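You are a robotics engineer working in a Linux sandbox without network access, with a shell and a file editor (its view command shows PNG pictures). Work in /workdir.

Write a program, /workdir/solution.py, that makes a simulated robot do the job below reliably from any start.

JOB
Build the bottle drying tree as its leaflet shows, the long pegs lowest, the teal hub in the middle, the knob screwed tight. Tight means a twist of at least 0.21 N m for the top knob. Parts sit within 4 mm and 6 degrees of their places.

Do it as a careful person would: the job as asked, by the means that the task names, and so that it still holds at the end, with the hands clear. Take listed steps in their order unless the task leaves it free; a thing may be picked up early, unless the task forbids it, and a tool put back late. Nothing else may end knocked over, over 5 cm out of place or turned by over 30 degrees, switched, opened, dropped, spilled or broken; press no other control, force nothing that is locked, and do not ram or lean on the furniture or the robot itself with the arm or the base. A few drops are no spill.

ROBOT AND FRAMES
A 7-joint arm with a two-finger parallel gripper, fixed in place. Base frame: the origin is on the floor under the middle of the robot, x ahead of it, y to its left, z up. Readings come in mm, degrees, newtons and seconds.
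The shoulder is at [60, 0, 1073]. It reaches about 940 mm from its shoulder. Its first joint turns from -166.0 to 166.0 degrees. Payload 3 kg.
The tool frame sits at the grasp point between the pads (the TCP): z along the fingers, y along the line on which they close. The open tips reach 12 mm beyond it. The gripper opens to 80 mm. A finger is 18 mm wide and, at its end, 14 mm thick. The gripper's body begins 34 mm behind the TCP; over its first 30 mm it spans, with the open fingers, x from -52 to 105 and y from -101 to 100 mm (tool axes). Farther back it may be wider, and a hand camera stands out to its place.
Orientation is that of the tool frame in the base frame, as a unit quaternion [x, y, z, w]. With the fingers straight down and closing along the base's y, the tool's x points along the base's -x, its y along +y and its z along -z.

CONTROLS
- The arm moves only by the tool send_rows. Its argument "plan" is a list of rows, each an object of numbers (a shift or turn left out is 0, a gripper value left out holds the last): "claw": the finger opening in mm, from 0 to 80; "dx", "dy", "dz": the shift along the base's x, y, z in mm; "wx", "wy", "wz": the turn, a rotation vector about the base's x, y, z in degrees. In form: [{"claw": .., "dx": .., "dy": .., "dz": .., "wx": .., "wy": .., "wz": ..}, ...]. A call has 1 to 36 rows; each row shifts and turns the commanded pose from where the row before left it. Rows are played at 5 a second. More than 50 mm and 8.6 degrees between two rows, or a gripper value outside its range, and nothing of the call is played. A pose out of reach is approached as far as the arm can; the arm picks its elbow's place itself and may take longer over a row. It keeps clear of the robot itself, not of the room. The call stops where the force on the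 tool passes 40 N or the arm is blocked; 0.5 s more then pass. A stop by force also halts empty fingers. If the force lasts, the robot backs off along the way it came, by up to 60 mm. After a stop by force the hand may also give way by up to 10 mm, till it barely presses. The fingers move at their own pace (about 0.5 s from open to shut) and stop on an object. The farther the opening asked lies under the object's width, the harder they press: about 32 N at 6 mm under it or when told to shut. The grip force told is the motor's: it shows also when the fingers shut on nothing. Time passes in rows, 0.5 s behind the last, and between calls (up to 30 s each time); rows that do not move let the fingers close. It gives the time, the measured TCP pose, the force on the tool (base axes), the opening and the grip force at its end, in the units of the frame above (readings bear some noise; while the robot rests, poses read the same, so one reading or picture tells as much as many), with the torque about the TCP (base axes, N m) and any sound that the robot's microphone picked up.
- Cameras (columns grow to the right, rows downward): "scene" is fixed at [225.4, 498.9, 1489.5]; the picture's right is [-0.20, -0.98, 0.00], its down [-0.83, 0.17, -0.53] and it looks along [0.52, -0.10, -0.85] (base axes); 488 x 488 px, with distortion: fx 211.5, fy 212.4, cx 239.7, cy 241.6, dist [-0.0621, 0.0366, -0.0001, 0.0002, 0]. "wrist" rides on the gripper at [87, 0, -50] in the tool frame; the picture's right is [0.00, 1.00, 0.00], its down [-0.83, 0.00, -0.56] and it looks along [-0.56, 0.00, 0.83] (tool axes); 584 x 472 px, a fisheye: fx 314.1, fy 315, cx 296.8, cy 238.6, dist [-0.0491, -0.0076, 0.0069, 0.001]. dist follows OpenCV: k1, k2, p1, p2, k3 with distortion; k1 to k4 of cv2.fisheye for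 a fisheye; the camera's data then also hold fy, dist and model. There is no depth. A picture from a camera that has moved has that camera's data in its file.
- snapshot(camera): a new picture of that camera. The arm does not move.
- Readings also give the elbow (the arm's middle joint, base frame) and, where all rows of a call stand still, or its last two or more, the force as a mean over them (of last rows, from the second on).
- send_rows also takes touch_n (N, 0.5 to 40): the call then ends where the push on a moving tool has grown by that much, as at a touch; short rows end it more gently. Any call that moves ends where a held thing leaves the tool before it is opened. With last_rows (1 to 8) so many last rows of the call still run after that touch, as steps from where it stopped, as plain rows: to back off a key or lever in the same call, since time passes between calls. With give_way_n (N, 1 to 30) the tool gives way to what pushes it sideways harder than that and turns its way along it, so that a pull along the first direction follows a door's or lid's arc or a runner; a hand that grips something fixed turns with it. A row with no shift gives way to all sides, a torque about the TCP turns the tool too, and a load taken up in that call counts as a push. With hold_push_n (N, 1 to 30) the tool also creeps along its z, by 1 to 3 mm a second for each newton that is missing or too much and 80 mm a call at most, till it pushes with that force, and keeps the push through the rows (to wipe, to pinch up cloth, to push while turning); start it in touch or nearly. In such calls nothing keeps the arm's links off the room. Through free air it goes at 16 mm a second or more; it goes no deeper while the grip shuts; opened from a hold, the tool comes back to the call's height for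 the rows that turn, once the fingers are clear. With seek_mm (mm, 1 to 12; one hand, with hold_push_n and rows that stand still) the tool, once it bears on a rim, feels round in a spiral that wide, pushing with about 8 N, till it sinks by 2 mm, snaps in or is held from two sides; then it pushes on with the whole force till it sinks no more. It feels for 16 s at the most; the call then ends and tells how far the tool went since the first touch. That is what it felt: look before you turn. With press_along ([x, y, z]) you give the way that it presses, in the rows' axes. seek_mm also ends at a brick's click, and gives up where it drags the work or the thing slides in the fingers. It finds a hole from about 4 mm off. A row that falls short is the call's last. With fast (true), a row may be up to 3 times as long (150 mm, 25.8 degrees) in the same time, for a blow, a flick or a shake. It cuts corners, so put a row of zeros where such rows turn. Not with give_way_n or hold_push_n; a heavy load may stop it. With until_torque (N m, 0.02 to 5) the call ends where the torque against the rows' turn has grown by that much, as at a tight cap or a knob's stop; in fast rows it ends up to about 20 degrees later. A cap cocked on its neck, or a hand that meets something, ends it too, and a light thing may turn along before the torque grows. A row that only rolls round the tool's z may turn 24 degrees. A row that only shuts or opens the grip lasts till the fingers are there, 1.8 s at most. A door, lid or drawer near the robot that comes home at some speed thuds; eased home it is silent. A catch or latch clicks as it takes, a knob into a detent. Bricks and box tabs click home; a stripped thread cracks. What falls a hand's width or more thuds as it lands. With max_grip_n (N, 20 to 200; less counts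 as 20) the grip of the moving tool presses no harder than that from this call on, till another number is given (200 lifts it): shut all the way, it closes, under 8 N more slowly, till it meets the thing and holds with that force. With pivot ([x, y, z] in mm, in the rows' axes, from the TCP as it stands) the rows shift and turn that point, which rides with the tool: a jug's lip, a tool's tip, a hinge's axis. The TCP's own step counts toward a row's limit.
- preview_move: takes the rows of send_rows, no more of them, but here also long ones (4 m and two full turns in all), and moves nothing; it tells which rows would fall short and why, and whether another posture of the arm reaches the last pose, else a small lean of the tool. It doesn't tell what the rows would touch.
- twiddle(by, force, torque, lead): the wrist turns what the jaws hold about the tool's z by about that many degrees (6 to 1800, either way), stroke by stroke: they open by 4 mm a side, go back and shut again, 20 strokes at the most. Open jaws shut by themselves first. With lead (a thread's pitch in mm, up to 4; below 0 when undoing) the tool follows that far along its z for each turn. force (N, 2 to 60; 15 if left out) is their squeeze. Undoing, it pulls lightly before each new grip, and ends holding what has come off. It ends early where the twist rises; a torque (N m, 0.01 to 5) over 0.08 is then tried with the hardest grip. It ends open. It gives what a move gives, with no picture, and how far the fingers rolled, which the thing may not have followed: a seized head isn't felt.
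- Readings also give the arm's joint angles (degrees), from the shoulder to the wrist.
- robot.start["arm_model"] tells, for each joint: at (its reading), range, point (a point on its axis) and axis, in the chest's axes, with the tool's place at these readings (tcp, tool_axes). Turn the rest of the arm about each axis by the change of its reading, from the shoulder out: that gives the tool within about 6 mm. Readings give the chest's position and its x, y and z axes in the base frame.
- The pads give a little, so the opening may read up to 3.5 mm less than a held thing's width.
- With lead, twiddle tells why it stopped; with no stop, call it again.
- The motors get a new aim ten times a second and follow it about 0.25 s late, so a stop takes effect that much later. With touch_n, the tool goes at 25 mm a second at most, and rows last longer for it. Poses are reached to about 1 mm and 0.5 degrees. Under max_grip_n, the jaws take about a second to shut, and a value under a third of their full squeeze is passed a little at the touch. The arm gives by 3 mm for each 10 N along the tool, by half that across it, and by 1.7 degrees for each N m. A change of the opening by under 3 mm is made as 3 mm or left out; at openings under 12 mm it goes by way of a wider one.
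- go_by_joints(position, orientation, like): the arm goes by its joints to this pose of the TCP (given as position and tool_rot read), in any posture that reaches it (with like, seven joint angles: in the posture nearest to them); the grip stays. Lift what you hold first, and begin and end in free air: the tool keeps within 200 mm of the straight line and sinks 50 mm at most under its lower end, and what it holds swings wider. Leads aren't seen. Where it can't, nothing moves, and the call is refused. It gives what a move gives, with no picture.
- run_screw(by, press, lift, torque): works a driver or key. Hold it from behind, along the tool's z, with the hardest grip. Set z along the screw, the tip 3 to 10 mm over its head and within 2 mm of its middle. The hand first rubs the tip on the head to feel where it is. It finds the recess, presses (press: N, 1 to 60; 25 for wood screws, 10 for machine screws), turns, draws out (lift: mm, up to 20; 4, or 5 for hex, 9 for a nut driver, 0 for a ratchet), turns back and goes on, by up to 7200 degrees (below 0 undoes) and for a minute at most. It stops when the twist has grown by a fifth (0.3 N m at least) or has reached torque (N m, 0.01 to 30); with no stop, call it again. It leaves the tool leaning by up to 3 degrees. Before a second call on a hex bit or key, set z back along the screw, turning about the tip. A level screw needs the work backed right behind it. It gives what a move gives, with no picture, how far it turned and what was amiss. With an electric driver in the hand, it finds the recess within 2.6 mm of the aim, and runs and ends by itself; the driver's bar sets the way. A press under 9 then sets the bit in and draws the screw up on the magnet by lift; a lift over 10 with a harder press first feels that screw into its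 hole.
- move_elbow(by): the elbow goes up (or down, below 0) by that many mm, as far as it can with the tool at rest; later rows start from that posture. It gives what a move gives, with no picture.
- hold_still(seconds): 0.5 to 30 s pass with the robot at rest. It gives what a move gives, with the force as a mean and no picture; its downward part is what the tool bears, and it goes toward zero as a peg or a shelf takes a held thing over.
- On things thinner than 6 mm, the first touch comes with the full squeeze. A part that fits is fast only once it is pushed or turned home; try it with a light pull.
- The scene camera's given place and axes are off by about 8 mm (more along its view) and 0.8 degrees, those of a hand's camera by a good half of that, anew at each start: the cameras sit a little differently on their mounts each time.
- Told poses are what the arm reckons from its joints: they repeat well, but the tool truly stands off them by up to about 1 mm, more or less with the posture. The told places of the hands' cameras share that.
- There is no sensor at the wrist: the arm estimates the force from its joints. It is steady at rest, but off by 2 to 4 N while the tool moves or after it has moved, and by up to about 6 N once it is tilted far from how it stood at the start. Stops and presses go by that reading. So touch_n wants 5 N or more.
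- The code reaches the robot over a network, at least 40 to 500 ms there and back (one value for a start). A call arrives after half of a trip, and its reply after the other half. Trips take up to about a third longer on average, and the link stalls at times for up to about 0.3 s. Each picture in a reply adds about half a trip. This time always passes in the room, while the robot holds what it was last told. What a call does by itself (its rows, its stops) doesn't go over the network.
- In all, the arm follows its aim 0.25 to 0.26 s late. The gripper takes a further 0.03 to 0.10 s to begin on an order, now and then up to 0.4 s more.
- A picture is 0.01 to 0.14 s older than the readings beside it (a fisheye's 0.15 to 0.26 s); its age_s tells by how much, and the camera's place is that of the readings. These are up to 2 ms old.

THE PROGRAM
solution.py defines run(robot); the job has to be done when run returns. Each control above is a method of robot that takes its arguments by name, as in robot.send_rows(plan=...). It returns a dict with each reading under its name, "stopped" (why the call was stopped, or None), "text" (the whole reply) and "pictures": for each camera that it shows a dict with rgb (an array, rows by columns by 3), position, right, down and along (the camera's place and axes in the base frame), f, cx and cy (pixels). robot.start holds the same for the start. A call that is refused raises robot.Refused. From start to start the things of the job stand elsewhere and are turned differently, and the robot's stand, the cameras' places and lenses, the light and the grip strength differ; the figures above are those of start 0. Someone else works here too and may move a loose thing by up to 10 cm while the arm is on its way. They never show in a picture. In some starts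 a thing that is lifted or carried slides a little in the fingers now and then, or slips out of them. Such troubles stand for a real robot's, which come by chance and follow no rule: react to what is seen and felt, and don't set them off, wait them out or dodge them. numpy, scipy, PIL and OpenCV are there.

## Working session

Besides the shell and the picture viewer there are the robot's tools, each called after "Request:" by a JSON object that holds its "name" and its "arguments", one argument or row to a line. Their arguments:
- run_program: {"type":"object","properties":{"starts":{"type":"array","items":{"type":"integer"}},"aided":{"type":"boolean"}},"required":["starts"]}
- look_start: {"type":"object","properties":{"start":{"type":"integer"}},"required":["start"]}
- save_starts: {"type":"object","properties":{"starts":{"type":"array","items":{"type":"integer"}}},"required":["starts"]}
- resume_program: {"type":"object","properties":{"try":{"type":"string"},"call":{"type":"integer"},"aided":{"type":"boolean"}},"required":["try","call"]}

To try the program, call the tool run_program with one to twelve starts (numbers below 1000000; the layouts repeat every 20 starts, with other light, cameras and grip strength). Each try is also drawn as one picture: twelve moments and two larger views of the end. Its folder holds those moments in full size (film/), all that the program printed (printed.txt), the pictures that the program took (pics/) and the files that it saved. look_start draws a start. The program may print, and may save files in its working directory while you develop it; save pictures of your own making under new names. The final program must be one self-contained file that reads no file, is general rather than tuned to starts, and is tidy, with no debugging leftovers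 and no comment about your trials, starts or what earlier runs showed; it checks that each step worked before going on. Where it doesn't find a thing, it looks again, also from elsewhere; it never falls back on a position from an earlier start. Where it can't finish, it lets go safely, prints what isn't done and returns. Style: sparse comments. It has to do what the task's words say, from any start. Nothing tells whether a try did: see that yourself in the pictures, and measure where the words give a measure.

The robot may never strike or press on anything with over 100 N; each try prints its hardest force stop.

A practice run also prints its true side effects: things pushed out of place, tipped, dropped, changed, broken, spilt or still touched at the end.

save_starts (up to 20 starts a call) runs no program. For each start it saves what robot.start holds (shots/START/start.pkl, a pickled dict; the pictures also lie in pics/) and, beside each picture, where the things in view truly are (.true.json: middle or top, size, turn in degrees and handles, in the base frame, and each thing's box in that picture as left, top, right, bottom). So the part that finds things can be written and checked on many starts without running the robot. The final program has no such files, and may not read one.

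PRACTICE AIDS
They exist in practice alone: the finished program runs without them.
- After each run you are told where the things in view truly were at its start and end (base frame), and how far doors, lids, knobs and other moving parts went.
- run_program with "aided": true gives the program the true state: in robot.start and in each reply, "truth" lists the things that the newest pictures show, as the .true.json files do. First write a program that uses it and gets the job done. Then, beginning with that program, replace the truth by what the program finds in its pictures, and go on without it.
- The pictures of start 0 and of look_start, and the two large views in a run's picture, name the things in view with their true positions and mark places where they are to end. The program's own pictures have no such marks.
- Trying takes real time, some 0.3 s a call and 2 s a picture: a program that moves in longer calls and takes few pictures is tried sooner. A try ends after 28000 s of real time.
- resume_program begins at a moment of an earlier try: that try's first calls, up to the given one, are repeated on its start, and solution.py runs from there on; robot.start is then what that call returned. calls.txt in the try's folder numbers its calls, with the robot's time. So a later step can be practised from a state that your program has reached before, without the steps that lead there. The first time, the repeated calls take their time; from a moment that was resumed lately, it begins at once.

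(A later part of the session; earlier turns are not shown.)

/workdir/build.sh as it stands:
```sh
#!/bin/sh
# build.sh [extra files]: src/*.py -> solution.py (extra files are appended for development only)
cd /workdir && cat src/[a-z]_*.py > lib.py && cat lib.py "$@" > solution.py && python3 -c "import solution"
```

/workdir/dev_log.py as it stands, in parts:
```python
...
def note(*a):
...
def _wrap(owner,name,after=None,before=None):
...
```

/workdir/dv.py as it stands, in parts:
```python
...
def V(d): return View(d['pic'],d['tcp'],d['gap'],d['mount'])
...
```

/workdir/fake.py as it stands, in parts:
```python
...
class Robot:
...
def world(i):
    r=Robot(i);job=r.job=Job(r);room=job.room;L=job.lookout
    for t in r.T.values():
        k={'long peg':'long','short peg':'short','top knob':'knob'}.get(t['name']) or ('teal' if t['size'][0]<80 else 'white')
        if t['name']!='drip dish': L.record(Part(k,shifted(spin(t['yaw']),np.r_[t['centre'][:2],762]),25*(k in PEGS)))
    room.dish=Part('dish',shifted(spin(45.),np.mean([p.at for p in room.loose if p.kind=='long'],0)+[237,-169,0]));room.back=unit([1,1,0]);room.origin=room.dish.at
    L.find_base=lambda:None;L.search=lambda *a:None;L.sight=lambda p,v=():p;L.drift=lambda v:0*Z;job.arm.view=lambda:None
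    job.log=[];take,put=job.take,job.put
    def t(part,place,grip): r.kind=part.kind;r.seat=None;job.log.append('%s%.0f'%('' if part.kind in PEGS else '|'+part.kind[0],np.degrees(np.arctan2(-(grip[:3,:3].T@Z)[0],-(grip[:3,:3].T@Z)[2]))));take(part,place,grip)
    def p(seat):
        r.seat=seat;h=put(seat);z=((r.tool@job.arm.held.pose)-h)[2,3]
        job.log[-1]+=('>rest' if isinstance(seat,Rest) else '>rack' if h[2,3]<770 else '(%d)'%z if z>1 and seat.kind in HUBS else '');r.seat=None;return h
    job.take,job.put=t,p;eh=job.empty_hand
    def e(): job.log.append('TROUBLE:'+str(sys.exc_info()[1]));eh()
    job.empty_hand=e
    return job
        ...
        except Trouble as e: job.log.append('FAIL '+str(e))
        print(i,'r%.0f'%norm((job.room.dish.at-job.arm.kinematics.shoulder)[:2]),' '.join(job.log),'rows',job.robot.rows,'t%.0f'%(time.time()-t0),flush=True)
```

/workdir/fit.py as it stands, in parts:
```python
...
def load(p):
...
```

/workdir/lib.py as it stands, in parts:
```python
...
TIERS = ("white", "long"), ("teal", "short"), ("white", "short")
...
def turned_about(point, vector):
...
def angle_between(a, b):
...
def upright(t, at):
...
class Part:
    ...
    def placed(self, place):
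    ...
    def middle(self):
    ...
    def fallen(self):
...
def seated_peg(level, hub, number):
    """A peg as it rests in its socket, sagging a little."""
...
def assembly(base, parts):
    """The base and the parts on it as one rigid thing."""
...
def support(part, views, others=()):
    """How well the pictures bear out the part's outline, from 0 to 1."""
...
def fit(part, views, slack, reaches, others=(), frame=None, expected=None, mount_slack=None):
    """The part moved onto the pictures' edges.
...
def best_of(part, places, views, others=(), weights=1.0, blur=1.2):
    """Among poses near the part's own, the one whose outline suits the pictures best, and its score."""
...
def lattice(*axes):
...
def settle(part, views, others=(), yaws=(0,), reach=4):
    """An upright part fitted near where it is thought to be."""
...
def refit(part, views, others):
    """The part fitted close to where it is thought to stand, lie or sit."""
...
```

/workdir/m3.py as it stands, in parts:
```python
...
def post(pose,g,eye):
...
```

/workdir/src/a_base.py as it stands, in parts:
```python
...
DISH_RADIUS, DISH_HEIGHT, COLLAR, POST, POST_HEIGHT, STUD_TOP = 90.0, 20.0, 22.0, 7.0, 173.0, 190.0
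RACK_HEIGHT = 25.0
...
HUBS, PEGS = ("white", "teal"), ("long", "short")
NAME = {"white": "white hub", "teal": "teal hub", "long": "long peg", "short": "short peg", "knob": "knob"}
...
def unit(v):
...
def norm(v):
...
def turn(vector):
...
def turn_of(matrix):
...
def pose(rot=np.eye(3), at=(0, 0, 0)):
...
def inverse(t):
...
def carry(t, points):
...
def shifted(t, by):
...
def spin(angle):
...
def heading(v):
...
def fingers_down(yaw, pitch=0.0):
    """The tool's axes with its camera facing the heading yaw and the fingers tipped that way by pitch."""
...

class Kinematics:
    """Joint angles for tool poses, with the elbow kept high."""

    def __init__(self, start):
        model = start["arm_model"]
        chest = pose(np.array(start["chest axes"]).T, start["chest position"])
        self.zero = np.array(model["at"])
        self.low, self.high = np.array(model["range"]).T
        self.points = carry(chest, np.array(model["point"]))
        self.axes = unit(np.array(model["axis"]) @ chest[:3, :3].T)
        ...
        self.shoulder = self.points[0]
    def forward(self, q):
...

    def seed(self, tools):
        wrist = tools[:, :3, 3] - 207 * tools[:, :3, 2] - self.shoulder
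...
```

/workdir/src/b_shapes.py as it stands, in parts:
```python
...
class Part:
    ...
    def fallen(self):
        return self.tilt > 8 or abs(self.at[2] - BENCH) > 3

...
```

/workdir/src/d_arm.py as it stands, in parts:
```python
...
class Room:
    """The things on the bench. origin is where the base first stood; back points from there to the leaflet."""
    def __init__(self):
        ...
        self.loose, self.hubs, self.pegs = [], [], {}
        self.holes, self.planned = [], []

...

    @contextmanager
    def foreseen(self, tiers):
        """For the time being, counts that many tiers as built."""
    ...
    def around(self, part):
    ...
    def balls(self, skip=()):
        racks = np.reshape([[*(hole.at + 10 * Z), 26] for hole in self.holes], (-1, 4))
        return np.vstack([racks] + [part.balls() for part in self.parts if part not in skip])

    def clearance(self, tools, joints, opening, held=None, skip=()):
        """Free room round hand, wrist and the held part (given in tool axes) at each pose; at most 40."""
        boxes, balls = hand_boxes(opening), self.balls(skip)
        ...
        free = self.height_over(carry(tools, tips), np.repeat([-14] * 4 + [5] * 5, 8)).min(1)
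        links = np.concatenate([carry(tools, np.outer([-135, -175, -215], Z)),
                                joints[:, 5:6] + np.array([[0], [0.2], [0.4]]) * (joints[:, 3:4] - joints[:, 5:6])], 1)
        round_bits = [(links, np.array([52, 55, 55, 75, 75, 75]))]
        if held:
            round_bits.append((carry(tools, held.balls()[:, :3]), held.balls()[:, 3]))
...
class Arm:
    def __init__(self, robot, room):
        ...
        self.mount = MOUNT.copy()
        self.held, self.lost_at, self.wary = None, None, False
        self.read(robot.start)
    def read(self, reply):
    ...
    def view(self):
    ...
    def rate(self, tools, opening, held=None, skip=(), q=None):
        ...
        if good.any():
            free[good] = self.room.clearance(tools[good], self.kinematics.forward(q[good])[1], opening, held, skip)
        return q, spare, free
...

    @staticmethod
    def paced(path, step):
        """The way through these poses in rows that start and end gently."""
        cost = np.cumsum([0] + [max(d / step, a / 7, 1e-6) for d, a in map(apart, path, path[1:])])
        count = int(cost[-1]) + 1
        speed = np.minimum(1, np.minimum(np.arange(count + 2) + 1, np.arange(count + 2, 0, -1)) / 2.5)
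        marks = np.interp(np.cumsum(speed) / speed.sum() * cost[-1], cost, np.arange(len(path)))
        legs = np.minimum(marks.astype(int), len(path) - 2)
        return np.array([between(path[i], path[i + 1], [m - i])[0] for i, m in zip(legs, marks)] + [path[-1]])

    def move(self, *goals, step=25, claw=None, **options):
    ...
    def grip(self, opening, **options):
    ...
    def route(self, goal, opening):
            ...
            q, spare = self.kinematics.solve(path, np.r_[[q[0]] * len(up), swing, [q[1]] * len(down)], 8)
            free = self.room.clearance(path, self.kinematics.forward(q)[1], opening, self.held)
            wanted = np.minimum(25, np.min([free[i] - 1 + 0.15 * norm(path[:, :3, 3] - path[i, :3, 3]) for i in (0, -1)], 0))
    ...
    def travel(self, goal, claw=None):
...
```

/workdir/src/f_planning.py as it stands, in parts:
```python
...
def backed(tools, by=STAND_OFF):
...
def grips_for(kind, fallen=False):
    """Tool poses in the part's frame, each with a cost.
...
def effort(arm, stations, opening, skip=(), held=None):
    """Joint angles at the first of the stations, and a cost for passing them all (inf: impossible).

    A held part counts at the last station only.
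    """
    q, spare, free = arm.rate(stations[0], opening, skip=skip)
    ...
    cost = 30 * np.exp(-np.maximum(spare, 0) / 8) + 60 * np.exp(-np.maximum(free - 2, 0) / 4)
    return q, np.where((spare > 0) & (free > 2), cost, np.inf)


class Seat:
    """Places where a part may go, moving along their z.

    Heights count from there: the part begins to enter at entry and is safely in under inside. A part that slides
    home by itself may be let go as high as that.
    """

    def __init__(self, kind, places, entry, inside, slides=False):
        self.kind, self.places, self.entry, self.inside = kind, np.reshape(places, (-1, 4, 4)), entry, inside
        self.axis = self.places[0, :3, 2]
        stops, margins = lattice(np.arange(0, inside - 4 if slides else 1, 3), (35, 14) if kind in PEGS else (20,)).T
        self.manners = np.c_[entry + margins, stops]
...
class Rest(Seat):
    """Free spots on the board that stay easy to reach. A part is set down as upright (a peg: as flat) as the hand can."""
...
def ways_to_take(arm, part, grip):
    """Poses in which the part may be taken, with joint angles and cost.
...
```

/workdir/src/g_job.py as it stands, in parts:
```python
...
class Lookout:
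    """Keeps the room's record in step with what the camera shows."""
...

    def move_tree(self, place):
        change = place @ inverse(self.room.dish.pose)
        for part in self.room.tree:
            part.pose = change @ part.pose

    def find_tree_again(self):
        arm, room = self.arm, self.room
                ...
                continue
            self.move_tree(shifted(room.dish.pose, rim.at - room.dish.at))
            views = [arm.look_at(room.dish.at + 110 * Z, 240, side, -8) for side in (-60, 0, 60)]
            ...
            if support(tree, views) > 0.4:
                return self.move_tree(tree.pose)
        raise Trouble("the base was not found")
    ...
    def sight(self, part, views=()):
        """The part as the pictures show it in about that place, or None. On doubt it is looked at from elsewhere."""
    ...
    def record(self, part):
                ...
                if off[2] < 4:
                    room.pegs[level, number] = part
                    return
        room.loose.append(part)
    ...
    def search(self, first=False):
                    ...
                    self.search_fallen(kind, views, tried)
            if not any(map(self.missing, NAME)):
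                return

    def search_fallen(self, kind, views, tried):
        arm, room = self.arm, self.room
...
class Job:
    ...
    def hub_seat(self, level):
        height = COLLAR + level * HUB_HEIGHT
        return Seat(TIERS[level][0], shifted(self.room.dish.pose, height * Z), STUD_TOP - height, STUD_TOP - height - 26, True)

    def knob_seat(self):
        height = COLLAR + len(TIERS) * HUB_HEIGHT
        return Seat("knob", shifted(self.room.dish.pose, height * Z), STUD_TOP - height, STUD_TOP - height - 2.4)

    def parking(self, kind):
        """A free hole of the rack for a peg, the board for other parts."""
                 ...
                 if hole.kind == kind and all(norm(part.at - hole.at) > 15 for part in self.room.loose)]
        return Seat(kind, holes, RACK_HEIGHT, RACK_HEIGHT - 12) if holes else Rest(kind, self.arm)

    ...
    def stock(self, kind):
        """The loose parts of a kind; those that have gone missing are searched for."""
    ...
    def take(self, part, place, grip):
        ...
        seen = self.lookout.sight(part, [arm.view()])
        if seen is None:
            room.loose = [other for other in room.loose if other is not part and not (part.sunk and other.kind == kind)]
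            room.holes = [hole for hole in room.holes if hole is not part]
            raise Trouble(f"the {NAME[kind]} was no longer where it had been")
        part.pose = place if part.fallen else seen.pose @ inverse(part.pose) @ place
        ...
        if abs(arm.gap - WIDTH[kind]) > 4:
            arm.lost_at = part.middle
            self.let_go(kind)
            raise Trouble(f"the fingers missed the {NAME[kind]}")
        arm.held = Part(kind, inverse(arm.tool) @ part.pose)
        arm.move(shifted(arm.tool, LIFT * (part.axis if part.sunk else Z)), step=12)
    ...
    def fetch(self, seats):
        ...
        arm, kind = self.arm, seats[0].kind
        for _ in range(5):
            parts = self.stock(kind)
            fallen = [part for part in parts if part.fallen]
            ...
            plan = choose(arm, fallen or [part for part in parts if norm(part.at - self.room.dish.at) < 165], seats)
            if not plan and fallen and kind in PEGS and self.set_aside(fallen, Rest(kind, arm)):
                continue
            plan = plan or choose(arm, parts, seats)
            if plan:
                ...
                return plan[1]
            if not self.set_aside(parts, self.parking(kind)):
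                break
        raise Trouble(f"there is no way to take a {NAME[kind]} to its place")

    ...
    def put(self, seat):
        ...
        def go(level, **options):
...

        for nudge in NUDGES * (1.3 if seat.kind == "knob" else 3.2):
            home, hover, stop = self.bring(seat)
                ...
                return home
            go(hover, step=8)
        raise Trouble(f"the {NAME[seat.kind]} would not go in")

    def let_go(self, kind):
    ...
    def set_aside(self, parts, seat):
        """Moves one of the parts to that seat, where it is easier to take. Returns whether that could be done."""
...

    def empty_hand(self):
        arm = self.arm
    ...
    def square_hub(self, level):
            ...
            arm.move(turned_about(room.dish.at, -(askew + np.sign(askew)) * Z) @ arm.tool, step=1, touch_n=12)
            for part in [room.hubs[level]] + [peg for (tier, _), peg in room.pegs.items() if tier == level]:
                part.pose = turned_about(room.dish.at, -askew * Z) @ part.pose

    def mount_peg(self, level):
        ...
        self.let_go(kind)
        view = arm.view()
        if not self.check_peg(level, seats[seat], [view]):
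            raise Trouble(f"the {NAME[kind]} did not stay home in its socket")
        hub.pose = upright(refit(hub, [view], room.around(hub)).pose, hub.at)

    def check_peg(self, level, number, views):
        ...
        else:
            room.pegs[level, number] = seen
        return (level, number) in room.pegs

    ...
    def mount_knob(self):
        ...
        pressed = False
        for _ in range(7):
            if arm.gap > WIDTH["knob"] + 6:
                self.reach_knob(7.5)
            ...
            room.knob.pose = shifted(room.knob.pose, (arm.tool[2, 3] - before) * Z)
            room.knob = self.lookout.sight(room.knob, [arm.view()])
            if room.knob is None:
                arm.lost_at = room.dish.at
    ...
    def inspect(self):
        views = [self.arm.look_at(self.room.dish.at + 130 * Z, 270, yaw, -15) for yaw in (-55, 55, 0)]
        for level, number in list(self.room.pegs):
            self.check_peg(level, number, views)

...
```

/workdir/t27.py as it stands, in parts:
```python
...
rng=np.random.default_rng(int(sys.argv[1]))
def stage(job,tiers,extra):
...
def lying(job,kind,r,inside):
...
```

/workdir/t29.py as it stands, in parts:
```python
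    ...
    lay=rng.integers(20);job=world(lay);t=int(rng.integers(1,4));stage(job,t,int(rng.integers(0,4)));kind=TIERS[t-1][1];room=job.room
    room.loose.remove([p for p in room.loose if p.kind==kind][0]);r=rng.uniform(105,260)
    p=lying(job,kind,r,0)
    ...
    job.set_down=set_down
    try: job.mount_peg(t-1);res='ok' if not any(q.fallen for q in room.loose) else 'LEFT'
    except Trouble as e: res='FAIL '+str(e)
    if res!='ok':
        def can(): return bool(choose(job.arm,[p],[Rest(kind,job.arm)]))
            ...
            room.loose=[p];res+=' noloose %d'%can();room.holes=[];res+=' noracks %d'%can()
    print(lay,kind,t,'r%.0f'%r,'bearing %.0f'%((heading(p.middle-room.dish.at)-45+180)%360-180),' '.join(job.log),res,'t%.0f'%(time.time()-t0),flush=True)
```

View /workdir/pics/a.png

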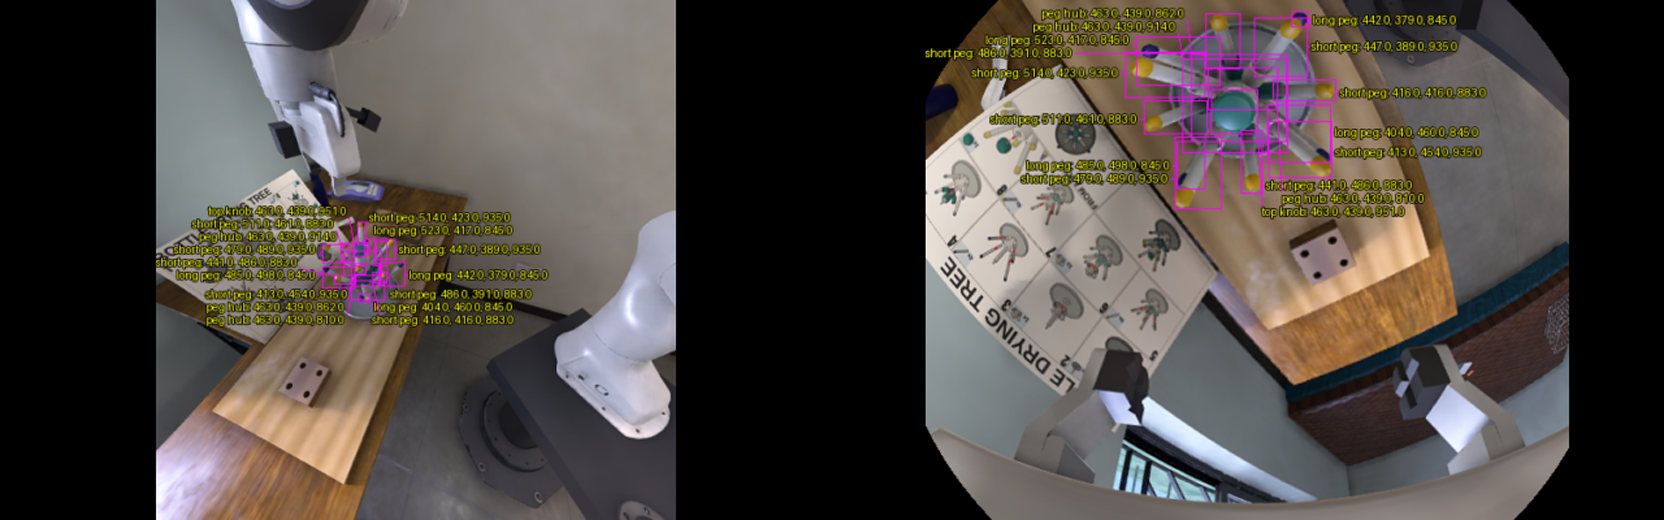

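```bash
cd /workdir; cat > ed.py <<'E'
def sub(p,*pairs):
    s=open(p).read()
    for a,b in zip(pairs[::2],pairs[1::2]):
        assert s.count(a)==1,(p,a,s.count(a));s=s.replace(a,b)
    open(p,'w').write(s)
E
python3 - <<'E'
from ed import sub
sub('src/a_base.py',
'''class Kinematics:
    """Joint angles for tool poses, with the elbow kept high."""
''','''class Kinematics:
    """Joint angles for tool poses, with the elbow kept high."""

    # Balls that cover the forearm, which bulges to one side of the wrist: sideways, toward the elbow, radius.
    FOREARM = np.array([[0, 0, 68], [45, 0, 66], [82, 0, 68], [90, 60, 56], [78, 130, 56], [35, 195, 66], [0, 240, 70]])
''',
'''    def seed(self, tools):''','''    def forearm(self, q):
        _, points, axes = self.forward(q)
        return points[:, 5:6] + self.FOREARM[:, :1] * axes[:, 5:6] - self.FOREARM[:, 1:2] * axes[:, 4:5]

    def seed(self, tools):''')
sub('src/d_arm.py',
'self.holes, self.planned = [], []','self.holes, self.planned, self.unseen = [], [], []',
'for part in self.parts if part not in skip])','for part in self.parts + self.unseen if part not in skip])',
'''    @contextmanager
''','''    def tier(self, level):
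        return [self.hubs[level]] + [peg for (tier, _), peg in self.pegs.items() if tier == level]

    @contextmanager
''',
'def clearance(self, tools, joints, opening','def clearance(self, tools, forearm, opening',
'round hand, wrist and','round hand, forearm and',
'''        links = np.concatenate([carry(tools, np.outer([-135, -175, -215], Z)),
                                joints[:, 5:6] + np.array([[0], [0.2], [0.4]]) * (joints[:, 3:4] - joints[:, 5:6])], 1)
        round_bits = [(links, np.array([52, 55, 55, 75, 75, 75]))]
''','''        round_bits = [(carry(tools, np.outer([-135, -175, -215], Z)), np.array([52, 55, 58])),
                      (forearm, Kinematics.FOREARM[:, 2])]
''',
'self.kinematics.forward(q[good])[1]','self.kinematics.forearm(q[good])',
'self.kinematics.forward(q)[1]','self.kinematics.forearm(q)',
'self.held, self.lost_at, self.wary = None, None, False','self.held, self.lost_at, self.wary, self.shunned = None, None, False, []')
sub('src/f_planning.py',
'''    return q, np.where((spare > 0) & (free > 2), cost, np.inf)
''','''    for tool in arm.shunned:
        off = inverse(tool) @ stations[0]
        cost += 80 * (norm(off[:, :3, 3]) < 25) * (norm(turn_of(off[:, :3, :3])) < 35)
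    return q, np.where((spare > 0) & (free > 2), cost, np.inf)
''',
'''    A held part counts at the last station only.
''','''    A held part counts at the last station only. Poses like those that have failed before cost more.
''',
'''class Seat:
    """Places where a part may go, moving along their z.

    Heights count from there: the part begins to enter at entry and is safely in under inside. A part that slides
    home by itself may be let go as high as that.
    """

    def __init__(self, kind, places, entry, inside, slides=False):
        self.kind, self.places, self.entry, self.inside = kind, np.reshape(places, (-1, 4, 4)), entry, inside
        self.axis = self.places[0, :3, 2]
''','''class Seat:
    """Places where a part may go, moving along their z; it finds its way in from as far off as play.

    Heights count from there: the part begins to enter at entry and is safely in under inside. A part that slides
    home by itself may be let go as high as that.
    """

    def __init__(self, kind, places, entry, inside, play=3.2, slides=False):
        self.kind, self.places, self.entry, self.inside = kind, np.reshape(places, (-1, 4, 4)), entry, inside
        self.axis, self.play = self.places[0, :3, 2], play
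''')
open('src/f_planning.py','a').write('''

def strokes(arm, part, way):
    """The best pose from which the shut fingers can push a part along that way, and its cost."""
    yaw, pitch, side = lattice(np.arange(0, 360, 30), np.arange(-50, 51, 12.5), np.arange(-7, 8, 3.5)).T
    rot = pose(fingers_down(heading(way) + yaw, pitch))
    contact = side[:, None] * rot[:, :3, 0] + 12 * rot[:, :3, 2]
    over = contact[:, 2] - carry(rot, lattice([-9, 9], [-14, 14], [12]))[..., 2].min(1) + 2
    rear = part.middle + unit(way) * ((carry(part.pose, part.shape.hull) - part.middle) @ unit(way)).min()
    tools = shifted(rot, (rear - 24 * unit(way)) * [1, 1, 0] + np.outer(part.lowest + over, Z) - contact)[over < 9]
    stations = [shifted(tools, share * (way + 12 * unit(way))) for share in np.linspace(0, 1, 5)]
    cost = effort(arm, stations + [backed(stations[0]), backed(stations[-1])], 0, [part])[1]
    cost += 2 * over[over < 9] + abs(side[over < 9])
    return tools[cost.argmin()], cost.min()


def choose_push(arm, part):
    """A push (the tool's first pose, the part's way) after which the part can be taken, or None."""
    room, was, best = arm.room, part.pose, (np.inf, None)
    lengthwise = part.kind in PEGS and part.fallen
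    balls, own = room.balls([part]), part.balls()
    for angle, length in product(heading(part.axis) + np.arange(0.0, 360, 180 if lengthwise else 45), (40, 70, 110)):
        way = length * turn(angle * Z)[:, 0]
        swept = own[:, :3] + np.linspace(0, 1, 12)[:, None, None] * way
        free = np.array([(cdist(points, balls[:, :3]) - balls[:, 3] - own[:, 3:]).min() for points in swept])
        back = (swept[[0, -1]] - room.origin) @ room.back
        if free.min() < min(free[0], 0) - 3 or back[1].min() < min(back[0].min(), -180) or back[1].max() > max(back[0].max(), 100):
            continue
        tool, cost = strokes(arm, part, way)
        if cost < best[0]:
            part.pose = shifted(was, way)
            cost += min(liking + ways_to_take(arm, part, grip)[2].min(initial=300) for grip, liking in grips_for(part.kind, part.fallen))
            part.pose = was
            best = min(best, (cost + 0.1 * length, (tool, way)), key=lambda pair: pair[0])
    return best[1]
''')
sub('src/g_job.py',
'''    def find_tree_again(self):''','''    def follow_tree(self, views):
        """Sets the record to how the tree stands now: the loose base creeps, and each hub has some play on the post."""
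        room = self.room
        tree = settle(assembly(room.dish, room.tree[1:]), views, yaws=(-4, 0, 4), reach=7)
        if support(tree, views) < 0.3:
            return self.find_tree_again()
        self.move_tree(tree.pose)
        for parts in map(room.tier, range(len(room.hubs))):
            tier, others = assembly(parts[0], parts[1:]), [part for part in room.tree if part not in parts]
            seen = best_of(tier, tier.pose @ spin(np.arange(-6.0, 7)), views, others)[0]
            seen = fit(seen, views, [0.3, 0.3, 0.1, 0.01, 0.01, 2], (3, 2), others)
            for part in parts if support(seen, views, others) > 0.3 else ():
                part.pose = seen.pose @ inverse(tier.pose) @ part.pose

    def find_tree_again(self):''',
'''            if not any(map(self.missing, NAME)):
                return
''','''            if not any(map(self.missing, NAME)):
                break
        room.unseen = []
''',
'STUD_TOP - height, STUD_TOP - height - 26, True)','STUD_TOP - height, STUD_TOP - height - 26,\n                    slides=True)',
'STUD_TOP - height - 2.4)','STUD_TOP - height - 2.4, 1.3)',
'RACK_HEIGHT, RACK_HEIGHT - 12)','RACK_HEIGHT + 3, RACK_HEIGHT - 12, 1.1)',
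'NUDGES * (1.3 if seat.kind == "knob" else 3.2)','NUDGES * seat.play',
'''            go(hover, step=8)
''','''            go(hover, step=8)
        arm.shunned.append(home @ inverse(arm.held.pose))
''',
'''            arm.lost_at = part.middle
            self.let_go(kind)
''','''            arm.lost_at = part.middle
            arm.shunned.append(goal)
            self.let_go(kind)
''',
'''        for _ in range(5):
            parts = self.stock(kind)''','''        for _ in range(7):
            parts = self.stock(kind)''',
'''            if not plan and fallen and kind in PEGS and self.set_aside(fallen, Rest(kind, arm)):
                continue
''','''            if not plan and fallen and (kind in PEGS and self.set_aside(fallen, Rest(kind, arm)) or self.push(fallen[0])):
                continue
''',
'''            if not self.set_aside(parts, self.parking(kind)):
                break
''','''            if not self.set_aside(parts, self.parking(kind)) and (parts[0].sunk or not self.push(parts[0])):
                break
''',
'''    def empty_hand(self):''','''    def push(self, part):
        """Slides a part out of a tight spot with the shut fingers. Returns whether that could be done."""
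        arm, plan = self.arm, choose_push(self.arm, part)
        if plan:
            start, way = plan
            arm.grip(0)
            arm.travel(backed(start))
            self.room.loose.remove(part)
            arm.lost_at = part.middle + way
            if arm.move(start, step=4, touch_n=10) or arm.move(shifted(start, way + 12 * unit(way)), step=3, touch_n=12):
                arm.shunned.append(start)
            arm.move(backed(arm.tool))
        return bool(plan)

    def empty_hand(self):''',
'''            for part in [room.hubs[level]] + [peg for (tier, _), peg in room.pegs.items() if tier == level]:
''','''            for part in room.tier(level):
''',
'''        if seen is None:
            self.arm.lost_at = peg.middle
''','''        if seen is None:
            self.arm.lost_at = peg.middle
            room.unseen.append(peg)
''',
'''            room.knob = self.lookout.sight(room.knob, [arm.view()])
''','''            view = arm.view()
            self.lookout.follow_tree([view])
            room.knob = self.lookout.sight(room.knob, [view])
''',
'''for yaw in (-55, 55, 0)]
''','''for yaw in (-55, 55, 0)]
        self.lookout.follow_tree(views)
''')
E
./build.sh; cat > t39.py <<'E'
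from dv import *
class A: pass
for run in sys.argv[1:]:
    txt=open(f'runs/{run}/notes.txt').read().split('\n');k=[i for i,l in enumerate(txt) if 'inspect' in l]
    if not k: continue
    n=int(txt[k[0]].split()[2][1:]);tw=[int(l.split()[2][1:])+1 for l in txt[:k[0]] if ' ! None' in l and 'heard' not in l or 'twist at' in l]
    f=open(f'runs/{run}/views.pkl','rb');L={}
    for i in range(n+4):
        d=pickle.load(f)
        if i in tw or i>n: L[i]=d
    out=[]
    for ii in [[i] for i in tw]+[[n+1,n+2,n+3]]:
        d=L[ii[0]];P=parts(d);room=Room();room.dish=P[0];room.hubs=P[1:4];room.pegs={(i//4,i%4):p for i,p in enumerate(P[4:16])};room.knob=P[16]
        a=A();a.room=room;lk=Lookout(a);lk.find_tree_again=lambda:out.append('AGAIN');views=[V(L[i]) for i in ii]
        def err(): return max(min([norm((np.array(t['centre'])-p.middle)[:2]) for t in d['truth'] if abs(t['centre'][2]-p.middle[2])<8] or [0]) if any(norm(np.array(t['centre'])-p.middle)<15 for t in d['truth']) else 0 for p in room.tree[1:])
        e0=err();t0=time.time();lk.follow_tree(views);out.append('%.1f>%.1f(s%.2f)'%(e0,err(),support(assembly(room.dish,room.tree[1:]),views)))
    print(run,*out,'t%.1f'%(time.time()-t0),flush=True)
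E
python3 t39.py 020_start{84..89} > a.txt 2>&1 & python3 t39.py 020_start{90..94} 018_start{60..62} > b.txt 2>&1; wait; cat a.txt b.txt
```

```text
020_start84 4.3>5.5(s0.51) 4.3>5.5(s0.54) 4.3>4.8(s0.48) 4.3>4.8(s0.51) t2.1
020_start85 2.4>2.9(s0.60) 2.2>2.5(s0.57) 2.2>1.9(s0.59) 2.2>1.8(s0.55) t2.0
020_start86 3.6>3.1(s0.59) 3.6>2.7(s0.59) 3.6>3.0(s0.61) 3.6>2.8(s0.58) t2.1
020_start87 3.0>2.2(s0.54) 3.0>2.4(s0.52) 3.1>2.7(s0.53) 3.1>2.4(s0.51) t2.1
020_start88 7.9>3.3(s0.50) 7.9>3.5(s0.51) 7.9>3.8(s0.50) 7.9>5.1(s0.52) 7.9>3.6(s0.48) t2.2
020_start89 2.8>3.0(s0.51) 2.8>2.7(s0.52) 2.8>4.5(s0.56) 2.8>3.9(s0.59) 2.8>3.4(s0.49) t2.2
020_start90 2.9>3.0(s0.51) 2.9>3.0(s0.49) 2.5>3.4(s0.54) 2.9>3.2(s0.60) 2.9>3.1(s0.53) t2.1
020_start91 3.4>2.9(s0.47) 3.4>2.8(s0.48) 3.4>2.5(s0.52) 3.4>2.4(s0.47) t2.1
020_start92 3.7>2.7(s0.49) 3.7>3.2(s0.48) 3.7>1.8(s0.53) 3.7>1.6(s0.52) t2.2
020_start94 2.8>2.2(s0.54) 2.8>2.4(s0.57) 2.8>3.6(s0.53) 2.8>3.4(s0.57) 2.8>3.2(s0.52) t2.2
018_start60 1.9>2.1(s0.56) 1.9>2.4(s0.55) 1.9>1.9(s0.52) 1.6>2.1(s0.53) t2.2
018_start61 2.9>3.2(s0.50) 2.9>2.8(s0.53) 2.9>3.0(s0.52) 3.0>2.9(s0.47) t2.2
018_start62 2.5>2.9(s0.56) 2.5>2.7(s0.57) 2.4>2.3(s0.56) 2.4>1.6(s0.50) t2.2
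```

```bash
cd /workdir; python3 - <<'E'
s=open('t39.py').read()
s=s.replace("room.knob=P[16]","room.knob=P[16];room.pegs={(l,n):seated_peg(l,room.hubs[l],n) for l in range(3) for n in range(4)}")
open('t39.py','w').write(s)
E
python3 t39.py 020_start{84..89} > a.txt 2>&1 & python3 t39.py 020_start{90..94} 018_start{60..62} > b.txt 2>&1; wait; cat a.txt b.txt
```

```text
020_start84 2.0>2.3(s0.62) 2.0>2.6(s0.66) 2.2>2.6(s0.63) 2.0>2.1(s0.58) t2.1
020_start85 1.4>2.2(s0.65) 1.5>2.3(s0.62) 1.4>1.9(s0.66) 1.4>1.2(s0.57) t2.2
020_start86 1.5>1.8(s0.67) 1.5>2.2(s0.67) 1.5>1.8(s0.66) 1.4>1.4(s0.60) t2.2
020_start87 1.3>1.4(s0.67) 1.0>1.3(s0.64) 1.5>1.5(s0.68) 1.2>1.5(s0.58) t2.2
020_start88 6.9>1.9(s0.61) 6.9>2.6(s0.61) 6.9>2.0(s0.61) 6.9>4.4(s0.65) 6.9>4.0(s0.55) t2.1
020_start89 2.4>3.2(s0.63) 2.4>3.1(s0.64) 2.4>2.9(s0.64) 2.4>2.5(s0.67) 2.4>2.1(s0.56) t2.2
020_start90 2.2>1.6(s0.64) 2.2>1.7(s0.63) 1.9>1.7(s0.69) 2.5>2.5(s0.70) 2.5>2.2(s0.59) t2.1
020_start91 1.6>1.5(s0.56) 1.6>1.5(s0.55) 1.6>1.2(s0.60) 1.6>0.8(s0.53) t2.2
020_start92 1.4>1.5(s0.58) 1.2>1.5(s0.59) 1.2>1.2(s0.66) 1.2>1.0(s0.56) t2.2
020_start94 2.6>1.9(s0.63) 2.0>1.8(s0.64) 2.1>2.4(s0.64) 2.1>2.4(s0.67) 2.1>2.1(s0.56) t2.2
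018_start60 1.8>2.0(s0.63) 1.0>1.7(s0.61) 1.0>1.5(s0.67) 1.3>1.2(s0.58) t2.2
018_start61 2.0>2.1(s0.65) 2.0>2.2(s0.66) 2.0>1.9(s0.68) 2.5>2.1(s0.58) t2.2
018_start62 2.0>2.3(s0.61) 2.0>2.2(s0.63) 1.6>1.4(s0.63) 1.6>1.4(s0.53) t2.1
```

```bash
cd /workdir; python3 - <<'E'
from ed import sub
sub('src/d_arm.py',
'''    @contextmanager
''','''    @staticmethod
    def move(parts, place):
        """Moves the parts as one, so that the first of them gets that pose."""
        change = place @ inverse(parts[0].pose)
        for part in parts:
            part.pose = change @ part.pose

    @contextmanager
''')
sub('src/g_job.py',
'''    def move_tree(self, place):
        change = place @ inverse(self.room.dish.pose)
        for part in self.room.tree:
            part.pose = change @ part.pose

''','',
'''        self.move_tree(tree.pose)
        for parts''','''        room.move(room.tree, tree.pose)
        for parts''',
'''            for part in parts if support(seen, views, others) > 0.3 else ():
                part.pose = seen.pose @ inverse(tier.pose) @ part.pose
''','''            if support(seen, views, others) > 0.3:
                room.move(parts, seen.pose)
''',
'self.move_tree(shifted(room.dish.pose,','room.move(room.tree, shifted(room.dish.pose,',
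'return self.move_tree(tree.pose)','return room.move(room.tree, tree.pose)',
'''            for part in room.tier(level):
                part.pose = turned_about(room.dish.at, -askew * Z) @ part.pose
''','''            room.move(room.tier(level), room.hubs[level].pose @ spin(-askew))
''',
'''        hub.pose = upright(refit(hub, [view], room.around(hub)).pose, hub.at)
''','''        room.move(room.tier(level), upright(refit(hub, [view], room.around(hub)).pose, hub.at))
''',
'''            room.pegs[level, number] = seen
''','''            room.pegs[level, number] = peg
''',
'''                    room.pegs[level, number] = part
''','''                    room.pegs[level, number] = peg
''')
sub('fake.py','L.drift=lambda v:0*Z;','L.drift=lambda v:0*Z;L.follow_tree=lambda v:None;')
s=open('t29.py').read()
s=s.replace('rng.uniform(105,260)','rng.uniform(98,float(sys.argv[3]))').replace('    try: job.mount_peg','''    pu=job.push
    def push(part):
        job.robot.kind='short';t1=time.time();ok=pu(part)
        if ok: w=job.arm.lost_at-part.middle;room.loose.append(part.placed(shifted(part.pose,w)));job.log.append('PUSH%.0f lean%.0f'%(norm(w),angle_between(job.arm.tool[:3,2],-Z)))
        job.log.append('(%.0fs)'%(time.time()-t1));return ok
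    job.push=push
    try: job.mount_peg''')
a=s.index("    if res!='ok':");b=s.index('    print(lay')
s=s[:a]+s[b:]
s=s.replace("' '.join(job.log)","'radial %.0f'%angle_between(p.axis,(p.middle-room.dish.at)*[1,1,0]),' '.join(job.log)")
open('t29.py','w').write(s)
E
./build.sh; timeout 560 python3 t29.py 1 16 150 > a.txt 2>&1 & timeout 560 python3 t29.py 2 16 150 > b.txt 2>&1; wait; cat a.txt b.txt | cut -c1-170
```

```text
9 short 2 r105 bearing 149 radial 75 (0s) -10 LEFT t12
19 short 2 r114 bearing 118 radial 115 (0s) -10 LEFT t12
7 short 2 r112 bearing -59 radial 85 (0s) -10 LEFT t12
4 long 1 r112 bearing 176 radial 110 78>rest -78>rack -42 ok t12
8 long 1 r122 bearing 125 radial 71 58 ok t3
10 short 3 r132 bearing -146 radial 42 -78>rack -32 ok t8
19 long 1 r131 bearing -115 radial 57 78 ok t3
Traceback (most recent call last):
  File "/workdir/t29.py", line 20, in <module>
    try: job.mount_peg(t-1);res='ok' if not any(q.fallen for q in room.loose) else 'LEFT'
         ~~~~~~~~~~~~~^^^^^
  File "/workdir/lib.py", line 1531, in mount_peg
    seat = self.fetch(list(seats))
  File "/workdir/lib.py", line 1378, in fetch
    if not plan and fallen and (kind in PEGS and self.set_aside(fallen, Rest(kind, arm)) or self.push(fallen[0])):
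                                                                                            ~~~~~~~~~^^^^^^^^^^^
  File "/workdir/t29.py", line 16, in push
    job.robot.kind='short';t1=time.time();ok=pu(part)
                                             ~~^^^^^^
  File "/workdir/lib.py", line 1461, in push
    arm, plan = self.arm, choose_push(self.arm, part)
                          ~~~~~~~~~~~^^^^^^^^^^^^^^^^
  File "/workdir/lib.py", line 1163, in choose_push
    cost += min(liking + ways_to_take(arm, part, grip)[2].min(initial=300) for grip, liking in grips_for(part.kind, part.fallen))
                                                                                               ~~~~~~~~~^^^^^^^^^^^^^^^^^^^^^^^^
  File "/workdir/lib.py", line 1010, in grips_for
    for pitch, depth, back, cost in options + odd * fallen]
                                              ~~~~^~~~~~~~
TypeError: can't multiply sequence by non-int of type 'numpy.bool'
16 long 1 r140 bearing -168 radial 34 -90>rack -42 ok t9
5 long 1 r120 bearing -164 radial 89 58 ok t3
4 short 2 r134 bearing 96 radial 74 58 FAIL no clear way for the arm t4
19 long 1 r125 bearing 125 radial 97 -106>rest -90>rack -42 ok t12
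14 long 1 r108 bearing -87 radial 74 -90>rack -42 ok t7
2 short 2 r132 bearing 101 radial 40 -90>rack -10 ok t6
15 short 2 r121 bearing -84 radial 100 (0s) 24 LEFT t16
Traceback (most recent call last):
  File "/workdir/t29.py", line 20, in <module>
    try: job.mount_peg(t-1);res='ok' if not any(q.fallen for q in room.loose) else 'LEFT'
         ~~~~~~~~~~~~~^^^^^
  File "/workdir/lib.py", line 1531, in mount_peg
    seat = self.fetch(list(seats))
  File "/workdir/lib.py", line 1378, in fetch
    if not plan and fallen and (kind in PEGS and self.set_aside(fallen, Rest(kind, arm)) or self.push(fallen[0])):
                                                                                            ~~~~~~~~~^^^^^^^^^^^
  File "/workdir/t29.py", line 16, in push
    job.robot.kind='short';t1=time.time();ok=pu(part)
                                             ~~^^^^^^
  File "/workdir/lib.py", line 1461, in push
    arm, plan = self.arm, choose_push(self.arm, part)
                          ~~~~~~~~~~~^^^^^^^^^^^^^^^^
  File "/workdir/lib.py", line 1163, in choose_push
    cost += min(liking + ways_to_take(arm, part, grip)[2].min(initial=300) for grip, liking in grips_for(part.kind, part.fallen))
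                                                                                               ~~~~~~~~~^^^^^^^^^^^^^^^^^^^^^^^^
  File "/workdir/lib.py", line 1010, in grips_for
    for pitch, depth, back, cost in options + odd * fallen]
                                              ~~~~^~~~~~~~
TypeError: can't multiply sequence by non-int of type 'numpy.bool'
```

```bash
cd /workdir; sed -i 's/return self.tilt > 8 or abs(self.at\[2\] - BENCH) > 3/return bool(self.tilt > 8 or abs(self.at[2] - BENCH) > 3)/' src/b_shapes.py; ./build.sh; cat > t40.py <<'E'
from fake import *
exec(open('t27.py').read().split('for r,inside')[0].split('\n',1)[1])
for n in range(int(sys.argv[2])):
    lay=rng.integers(20);job=world(lay);t=int(rng.integers(2,4));stage(job,t,int(rng.integers(0,4)));kind=TIERS[t-1][1];room=job.room;arm=job.arm
    room.loose.remove([p for p in room.loose if p.kind==kind][0]);r=rng.uniform(98,135)
    p=lying(job,kind,r,0)
    if p is None: continue
    room.loose.append(p);out=[]
    take=lambda:min(l+ways_to_take(arm,p,g)[2].min(initial=np.inf) for g,l in grips_for(kind,True))
    c0=take()
    if c0<100: continue
    balls,own=room.balls([p]),p.balls();was=p.pose
    for a,length in product((0,180),(40,70,110)):
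        way=length*turn((heading(p.axis)+a)*Z)[:,0];swept=own[:,:3]+np.linspace(0,1,12)[:,None,None]*way
        free=np.array([(cdist(q,balls[:,:3])-balls[:,3]-own[:,3:]).min() for q in swept]);back=(swept[[0,-1]]-room.origin)@room.back
        if free.min()<min(free[0],0)-3: out.append('hit');continue
        if back[1].min()<min(back[0].min(),-180) or back[1].max()>max(back[0].max(),100): out.append('off');continue
        c=strokes(arm,p,way)[1];p.pose=shifted(was,way);out.append('%.0f/%.0f'%(c,take()));p.pose=was
    print(lay,t,'r%.0f'%r,'bearing %.0f'%((heading(p.middle-room.dish.at)-45+180)%360-180),'radial %.0f'%angle_between(p.axis,(p.middle-room.dish.at)*[1,1,0]),'c%.0f'%c0,*out,flush=True)
E
timeout 400 python3 t40.py 1 40 > a.txt 2>&1 & timeout 400 python3 t40.py 2 40 > b.txt 2>&1; wait; cat a.txt b.txt | cut -c1-170
```

```text
9 3 r103 bearing -35 radial 99 cinf inf/inf inf/inf hit off off off
19 3 r110 bearing 118 radial 115 cinf 72/inf inf/inf off inf/inf inf/86 off
7 2 r108 bearing -59 radial 85 cinf inf/inf inf/inf inf/inf off off off
4 2 r108 bearing 176 radial 110 cinf inf/inf inf/inf inf/106 inf/123 inf/97 hit
8 2 r115 bearing -98 radial 93 cinf inf/inf inf/inf inf/69 26/inf inf/inf off
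10 3 r129 bearing -134 radial 142 cinf hit hit hit inf/56 off off
10 3 r127 bearing 54 radial 96 cinf off off off inf/119 inf/54 inf/42
13 3 r125 bearing -115 radial 57 c130 inf/58 inf/57 hit 71/inf inf/inf inf/inf
9 3 r123 bearing -86 radial 81 cinf inf/136 inf/77 inf/64 52/inf off off
5 2 r106 bearing -106 radial 83 cinf 51/inf inf/76 off inf/inf inf/inf inf/138
15 3 r104 bearing -170 radial 80 cinf inf/inf inf/63 inf/43 inf/inf inf/inf inf/68
17 3 r128 bearing 78 radial 73 c125 inf/67 inf/44 inf/48 72/inf off off
15 2 r114 bearing -166 radial 75 cinf 48/78 inf/62 off inf/inf inf/inf inf/66
7 2 r129 bearing -143 radial 130 c117 28/inf inf/inf inf/inf inf/67 inf/60 hit
5 2 r102 bearing -75 radial 82 cinf inf/inf inf/75 inf/54 off off off
7 2 r101 bearing 131 radial 99 cinf inf/inf inf/inf inf/102 inf/inf inf/196 off
5 2 r127 bearing 144 radial 136 cinf hit hit hit off off off
10 2 r113 bearing 23 radial 74 cinf inf/inf inf/inf inf/inf off off off
18 2 r112 bearing -155 radial 62 c127 67/109 off off 26/inf inf/inf inf/71
16 3 r113 bearing -66 radial 94 cinf off off off inf/inf inf/96 inf/55
0 3 r111 bearing -174 radial 94 cinf 61/inf inf/81 inf/51 inf/inf inf/85 inf/51
15 2 r117 bearing -55 radial 113 cinf off off off inf/164 inf/128 inf/inf
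10 3 r106 bearing 64 radial 110 cinf off off off inf/79 inf/57 inf/43
14 3 r126 bearing 89 radial 38 c132 inf/44 inf/47 hit hit hit hit
7 3 r106 bearing -120 radial 67 cinf inf/inf inf/inf off inf/inf inf/inf inf/inf
5 3 r120 bearing -126 radial 88 cinf inf/inf inf/113 off 67/inf hit hit
14 3 r99 bearing 85 radial 96 cinf inf/inf off off inf/inf inf/81 inf/62
18 3 r108 bearing 59 radial 69 cinf off off off inf/inf inf/inf inf/inf
5 3 r122 bearing 110 radial 92 c169 81/inf 73/208 off 27/151 41/inf 98/75
3 2 r99 bearing -75 radial 88 cinf inf/inf inf/72 inf/53 off off off
7 3 r104 bearing -64 radial 107 cinf inf/inf inf/inf inf/inf off off off
3 3 r100 bearing 140 radial 76 cinf inf/inf inf/101 inf/44 56/inf inf/inf inf/78
1 2 r116 bearing 90 radial 89 cinf inf/76 inf/61 inf/inf inf/inf off off
0 2 r104 bearing -177 radial 90 cinf inf/inf inf/inf inf/inf inf/inf inf/120 inf/55
9 3 r111 bearing -113 radial 60 cinf hit hit hit inf/inf inf/inf inf/inf
4 2 r116 bearing 94 radial 82 cinf inf/67 inf/99 inf/inf inf/inf off off
16 2 r128 bearing -168 radial 34 c135 off off off hit hit hit
5 2 r114 bearing -164 radial 89 cinf inf/79 inf/73 inf/74 inf/inf inf/146 inf/59
4 3 r123 bearing 96 radial 74 cinf 66/177 inf/85 off 55/inf inf/inf inf/inf
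19 2 r117 bearing 125 radial 80 cinf inf/inf inf/inf off inf/inf inf/inf inf/76
14 2 r105 bearing -87 radial 74 cinf inf/126 inf/66 inf/69 inf/inf off off
2 2 r122 bearing 169 radial 97 cinf inf/131 inf/104 inf/64 inf/inf inf/inf hit
4 2 r121 bearing -106 radial 119 c106 inf/inf inf/inf inf/125 inf/95 inf/inf inf/111
17 2 r111 bearing 143 radial 110 cinf inf/inf inf/inf inf/inf inf/142 off off
5 2 r124 bearing -129 radial 129 c128 56/inf inf/inf inf/inf inf/56 inf/49 hit
0 2 r104 bearing -105 radial 96 cinf 51/inf inf/inf off inf/inf inf/inf inf/57
5 2 r121 bearing -135 radial 63 cinf inf/137 off off 24/inf 57/inf inf/100
9 3 r117 bearing -58 radial 94 cinf off off off hit hit hit
2 3 r100 bearing -123 radial 82 cinf inf/inf inf/inf inf/69 inf/inf inf/135 inf/94
11 2 r98 bearing 31 radial 83 cinf inf/inf inf/110 inf/45 off off off
15 2 r109 bearing 158 radial 75 cinf inf/112 inf/71 off inf/inf inf/inf inf/145
12 3 r105 bearing 119 radial 76 cinf inf/inf inf/103 off 44/inf inf/inf inf/inf
19 3 r127 bearing 152 radial 88 cinf 21/inf inf/119 off inf/134 inf/112 inf/52
16 2 r119 bearing 153 radial 93 cinf 65/inf inf/inf inf/43 inf/126 inf/86 off
17 3 r98 bearing -79 radial 85 cinf inf/inf inf/143 inf/45 inf/inf off off
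9 2 r115 bearing -110 radial 108 cinf 37/inf inf/inf off inf/143 inf/93 off
5 2 r133 bearing 85 radial 121 cinf 23/inf inf/inf inf/inf inf/74 off off
12 2 r120 bearing -84 radial 126 cinf 30/inf inf/inf off inf/93 inf/71 inf/inf
9 3 r112 bearing -55 radial 106 cinf off off off hit hit hit
4 2 r109 bearing -171 radial 108 cinf inf/inf inf/inf inf/108 102/161 inf/101 inf/81
8 2 r117 bearing -161 radial 66 c124 50/105 off off 31/inf 78/inf inf/85
11 3 r131 bearing -78 radial 130 c111 inf/inf inf/inf off inf/73 inf/inf hit
14 2 r107 bearing 57 radial 73 cinf inf/108 inf/52 inf/45 off off off
3 3 r115 bearing 83 radial 59 cinf inf/151 off off inf/inf inf/inf inf/inf
4 2 r105 bearing 57 radial 112 cinf off off off inf/115 inf/52 inf/43
1 2 r125 bearing 50 radial 91 cinf off off off inf/89 inf/57 inf/45
13 2 r133 bearing 111 radial 59 cinf inf/inf hit hit inf/inf inf/inf off
16 3 r135 bearing 112 radial 74 c133 23/47 23/41 inf/42 37/inf 38/inf inf/98
19 2 r104 bearing 84 radial 97 cinf inf/inf off off inf/inf inf/88 hit
3 2 r121 bearing 132 radial 90 cinf inf/114 inf/85 inf/44 inf/inf inf/136 off
0 3 r114 bearing -168 radial 98 cinf inf/inf inf/inf inf/72 42/87 inf/61 inf/48
4 2 r106 bearing 86 radial 105 cinf 58/inf inf/inf inf/inf inf/inf off off
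12 2 r99 bearing 143 radial 95 cinf inf/inf inf/141 inf/55 inf/157 inf/95 inf/72
4 3 r114 bearing 115 radial 96 cinf inf/inf inf/inf inf/135 35/155 89/95 89/66
```

```bash
cd /workdir; (timeout 570 python3 fake.py 15 9 8 10 12 14 16 > a.txt 2>&1 & timeout 570 python3 fake.py 18 19 7 6 11 3 0 > b.txt 2>&1; wait); cat a.txt b.txt | cut -c1-260
```

```text
15 r720 c70 |w-57(51) [t d257 42/2] [w d175 29/16] [k d179 None] |k0>rest c60 48 -32 12 -20 |t-20(54) 36 36 -10 0 |w-20(3) -42 -20 -20 -20 |k0 rows 1908 t65
9 r566 c67 |w-57(51) [t d204 47/4] [w d176 36/22] [k d161 None] c57 |k0>rest -32 -42 -10 -10 |t-38(51) -20 -10 -10 -10 |w0(3) -32 -20 -10 -20 |k0 rows 1843 t70
8 r663 c70 |w-57(51) [t d159 None] |t-20>rest [w d174 16/3] [k d166 None] |k-20>rest -42 -42 -10 -10 |t-20(54) -20 24 -10 -10 |w-20 -32 -32 -10 -10 |k0 rows 1921 t66
10 r665 c73 |w-57(57) [t d192 52/18] [w d176 36/22] [k d176 None] |k-20>rest -42 -32 -10 -10 |t0(57) 24 -20 0 -20 |w0(3) 36 -32 0 -10 |k0 rows 1804 t67
12 r665 c62 |w-57(51) [t d236 40/7] [w d176 32/19] [k d157 None] |k-20>rest -42 -42 -10 -10 |t-57(39) -20 12 -10 -10 |w0(3) -32 -32 -10 -10 |k0 rows 1813 t69
14 r566 c67 |w-57(50) [t d202 43/5] [w d176 33/20] [k d175 None] c74 |k-35>rest -32 -42 -10 -10 |t-20(54) -20 -10 -10 -10 |w0(3) -32 -20 -10 -20 |k0 rows 1860 t72
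16 r665 c65 |w-57(51) [t d246 42/3] [w d176 32/19] [k d171 None] |k0>rest -42 -42 -10 -10 |t-20(54) -20 12 -10 -10 |w0(3) -32 -32 -10 -10 |k0 rows 1809 t68
18 r671 c61 |w-57(51) [t d395 38/5] [w d176 32/19] [k d170 None] c56 |k15>rest -42 -42 -10 -10 |t0(57) -20 12 -20 -10 |w0(3) -42 -32 -10 -10 |k0 rows 1813 t68
19 r515 c70 |w-57(51) [t d249 49/7] [w d175 35/22] [k d150 None] c93 |k-20>rest -32 24 -10 -10 |t-38(51) -10 -10 -10 -10 |w-20(3) -42 -20 -20 -20 |k0 rows 1812 t70
7 r523 c65 |w-57(51) [t d214 49/10] [w d174 None] |w-20>rest [k d161 None] |k0>rest -32 24 -10 -10 |t-20(54) -20 -10 -20 -10 |w-38(3) -32 -20 -20 -20 |k0 rows 1868 t69
6 r729 c63 |w-57(51) [t d322 43/6] [w d176 40/27] [k d164 None] |k0>rest c76 48 -32 12 -20 |t-57(39) 36 36 -10 0 |w-20(3) -42 -20 -20 -20 |k0 rows 1893 t62
11 r715 c60 |w-57(51) [t d190 41/8] [w d176 32/19] [k d160 None] |k-20>rest c63 -42 -32 -10 -10 |t0(57) -32 36 -20 0 |w0(3) -42 -32 -10 -10 |k0 rows 1942 t64
3 r563 c72 |w-57(51) [t d164 37/7] [w d176 39/26] [k d161 None] c63 |k-20>rest -32 24 -10 -10 |t-57(39) -10 -10 -10 -10 |w0(3) -32 -20 -10 -10 |k0 rows 1820 t71
0 r713 c66 |w-57(51) [t d171 39/6] [w d176 35/22] [k d155 None] |k0>rest c60 -42 -32 0 -10 |t-57(39) 36 36 -20 0 |w0(3) -42 -32 -10 -10 |k0 rows 1905 t66
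```

```bash
cd /workdir; cat >> dev_log.py <<'E'
_wrap(Job,'push',lambda r,s,p:note('push',p.kind,p.middle,r,s.arm.lost_at))
_wrap(Lookout,'follow_tree',lambda r,s,v:note('  followed',s.room.dish.at-s.room.origin))
E
./build.sh dev_log.py; rm -f runs/01[56]_*/views.pkl
```

```text
(no output)
```

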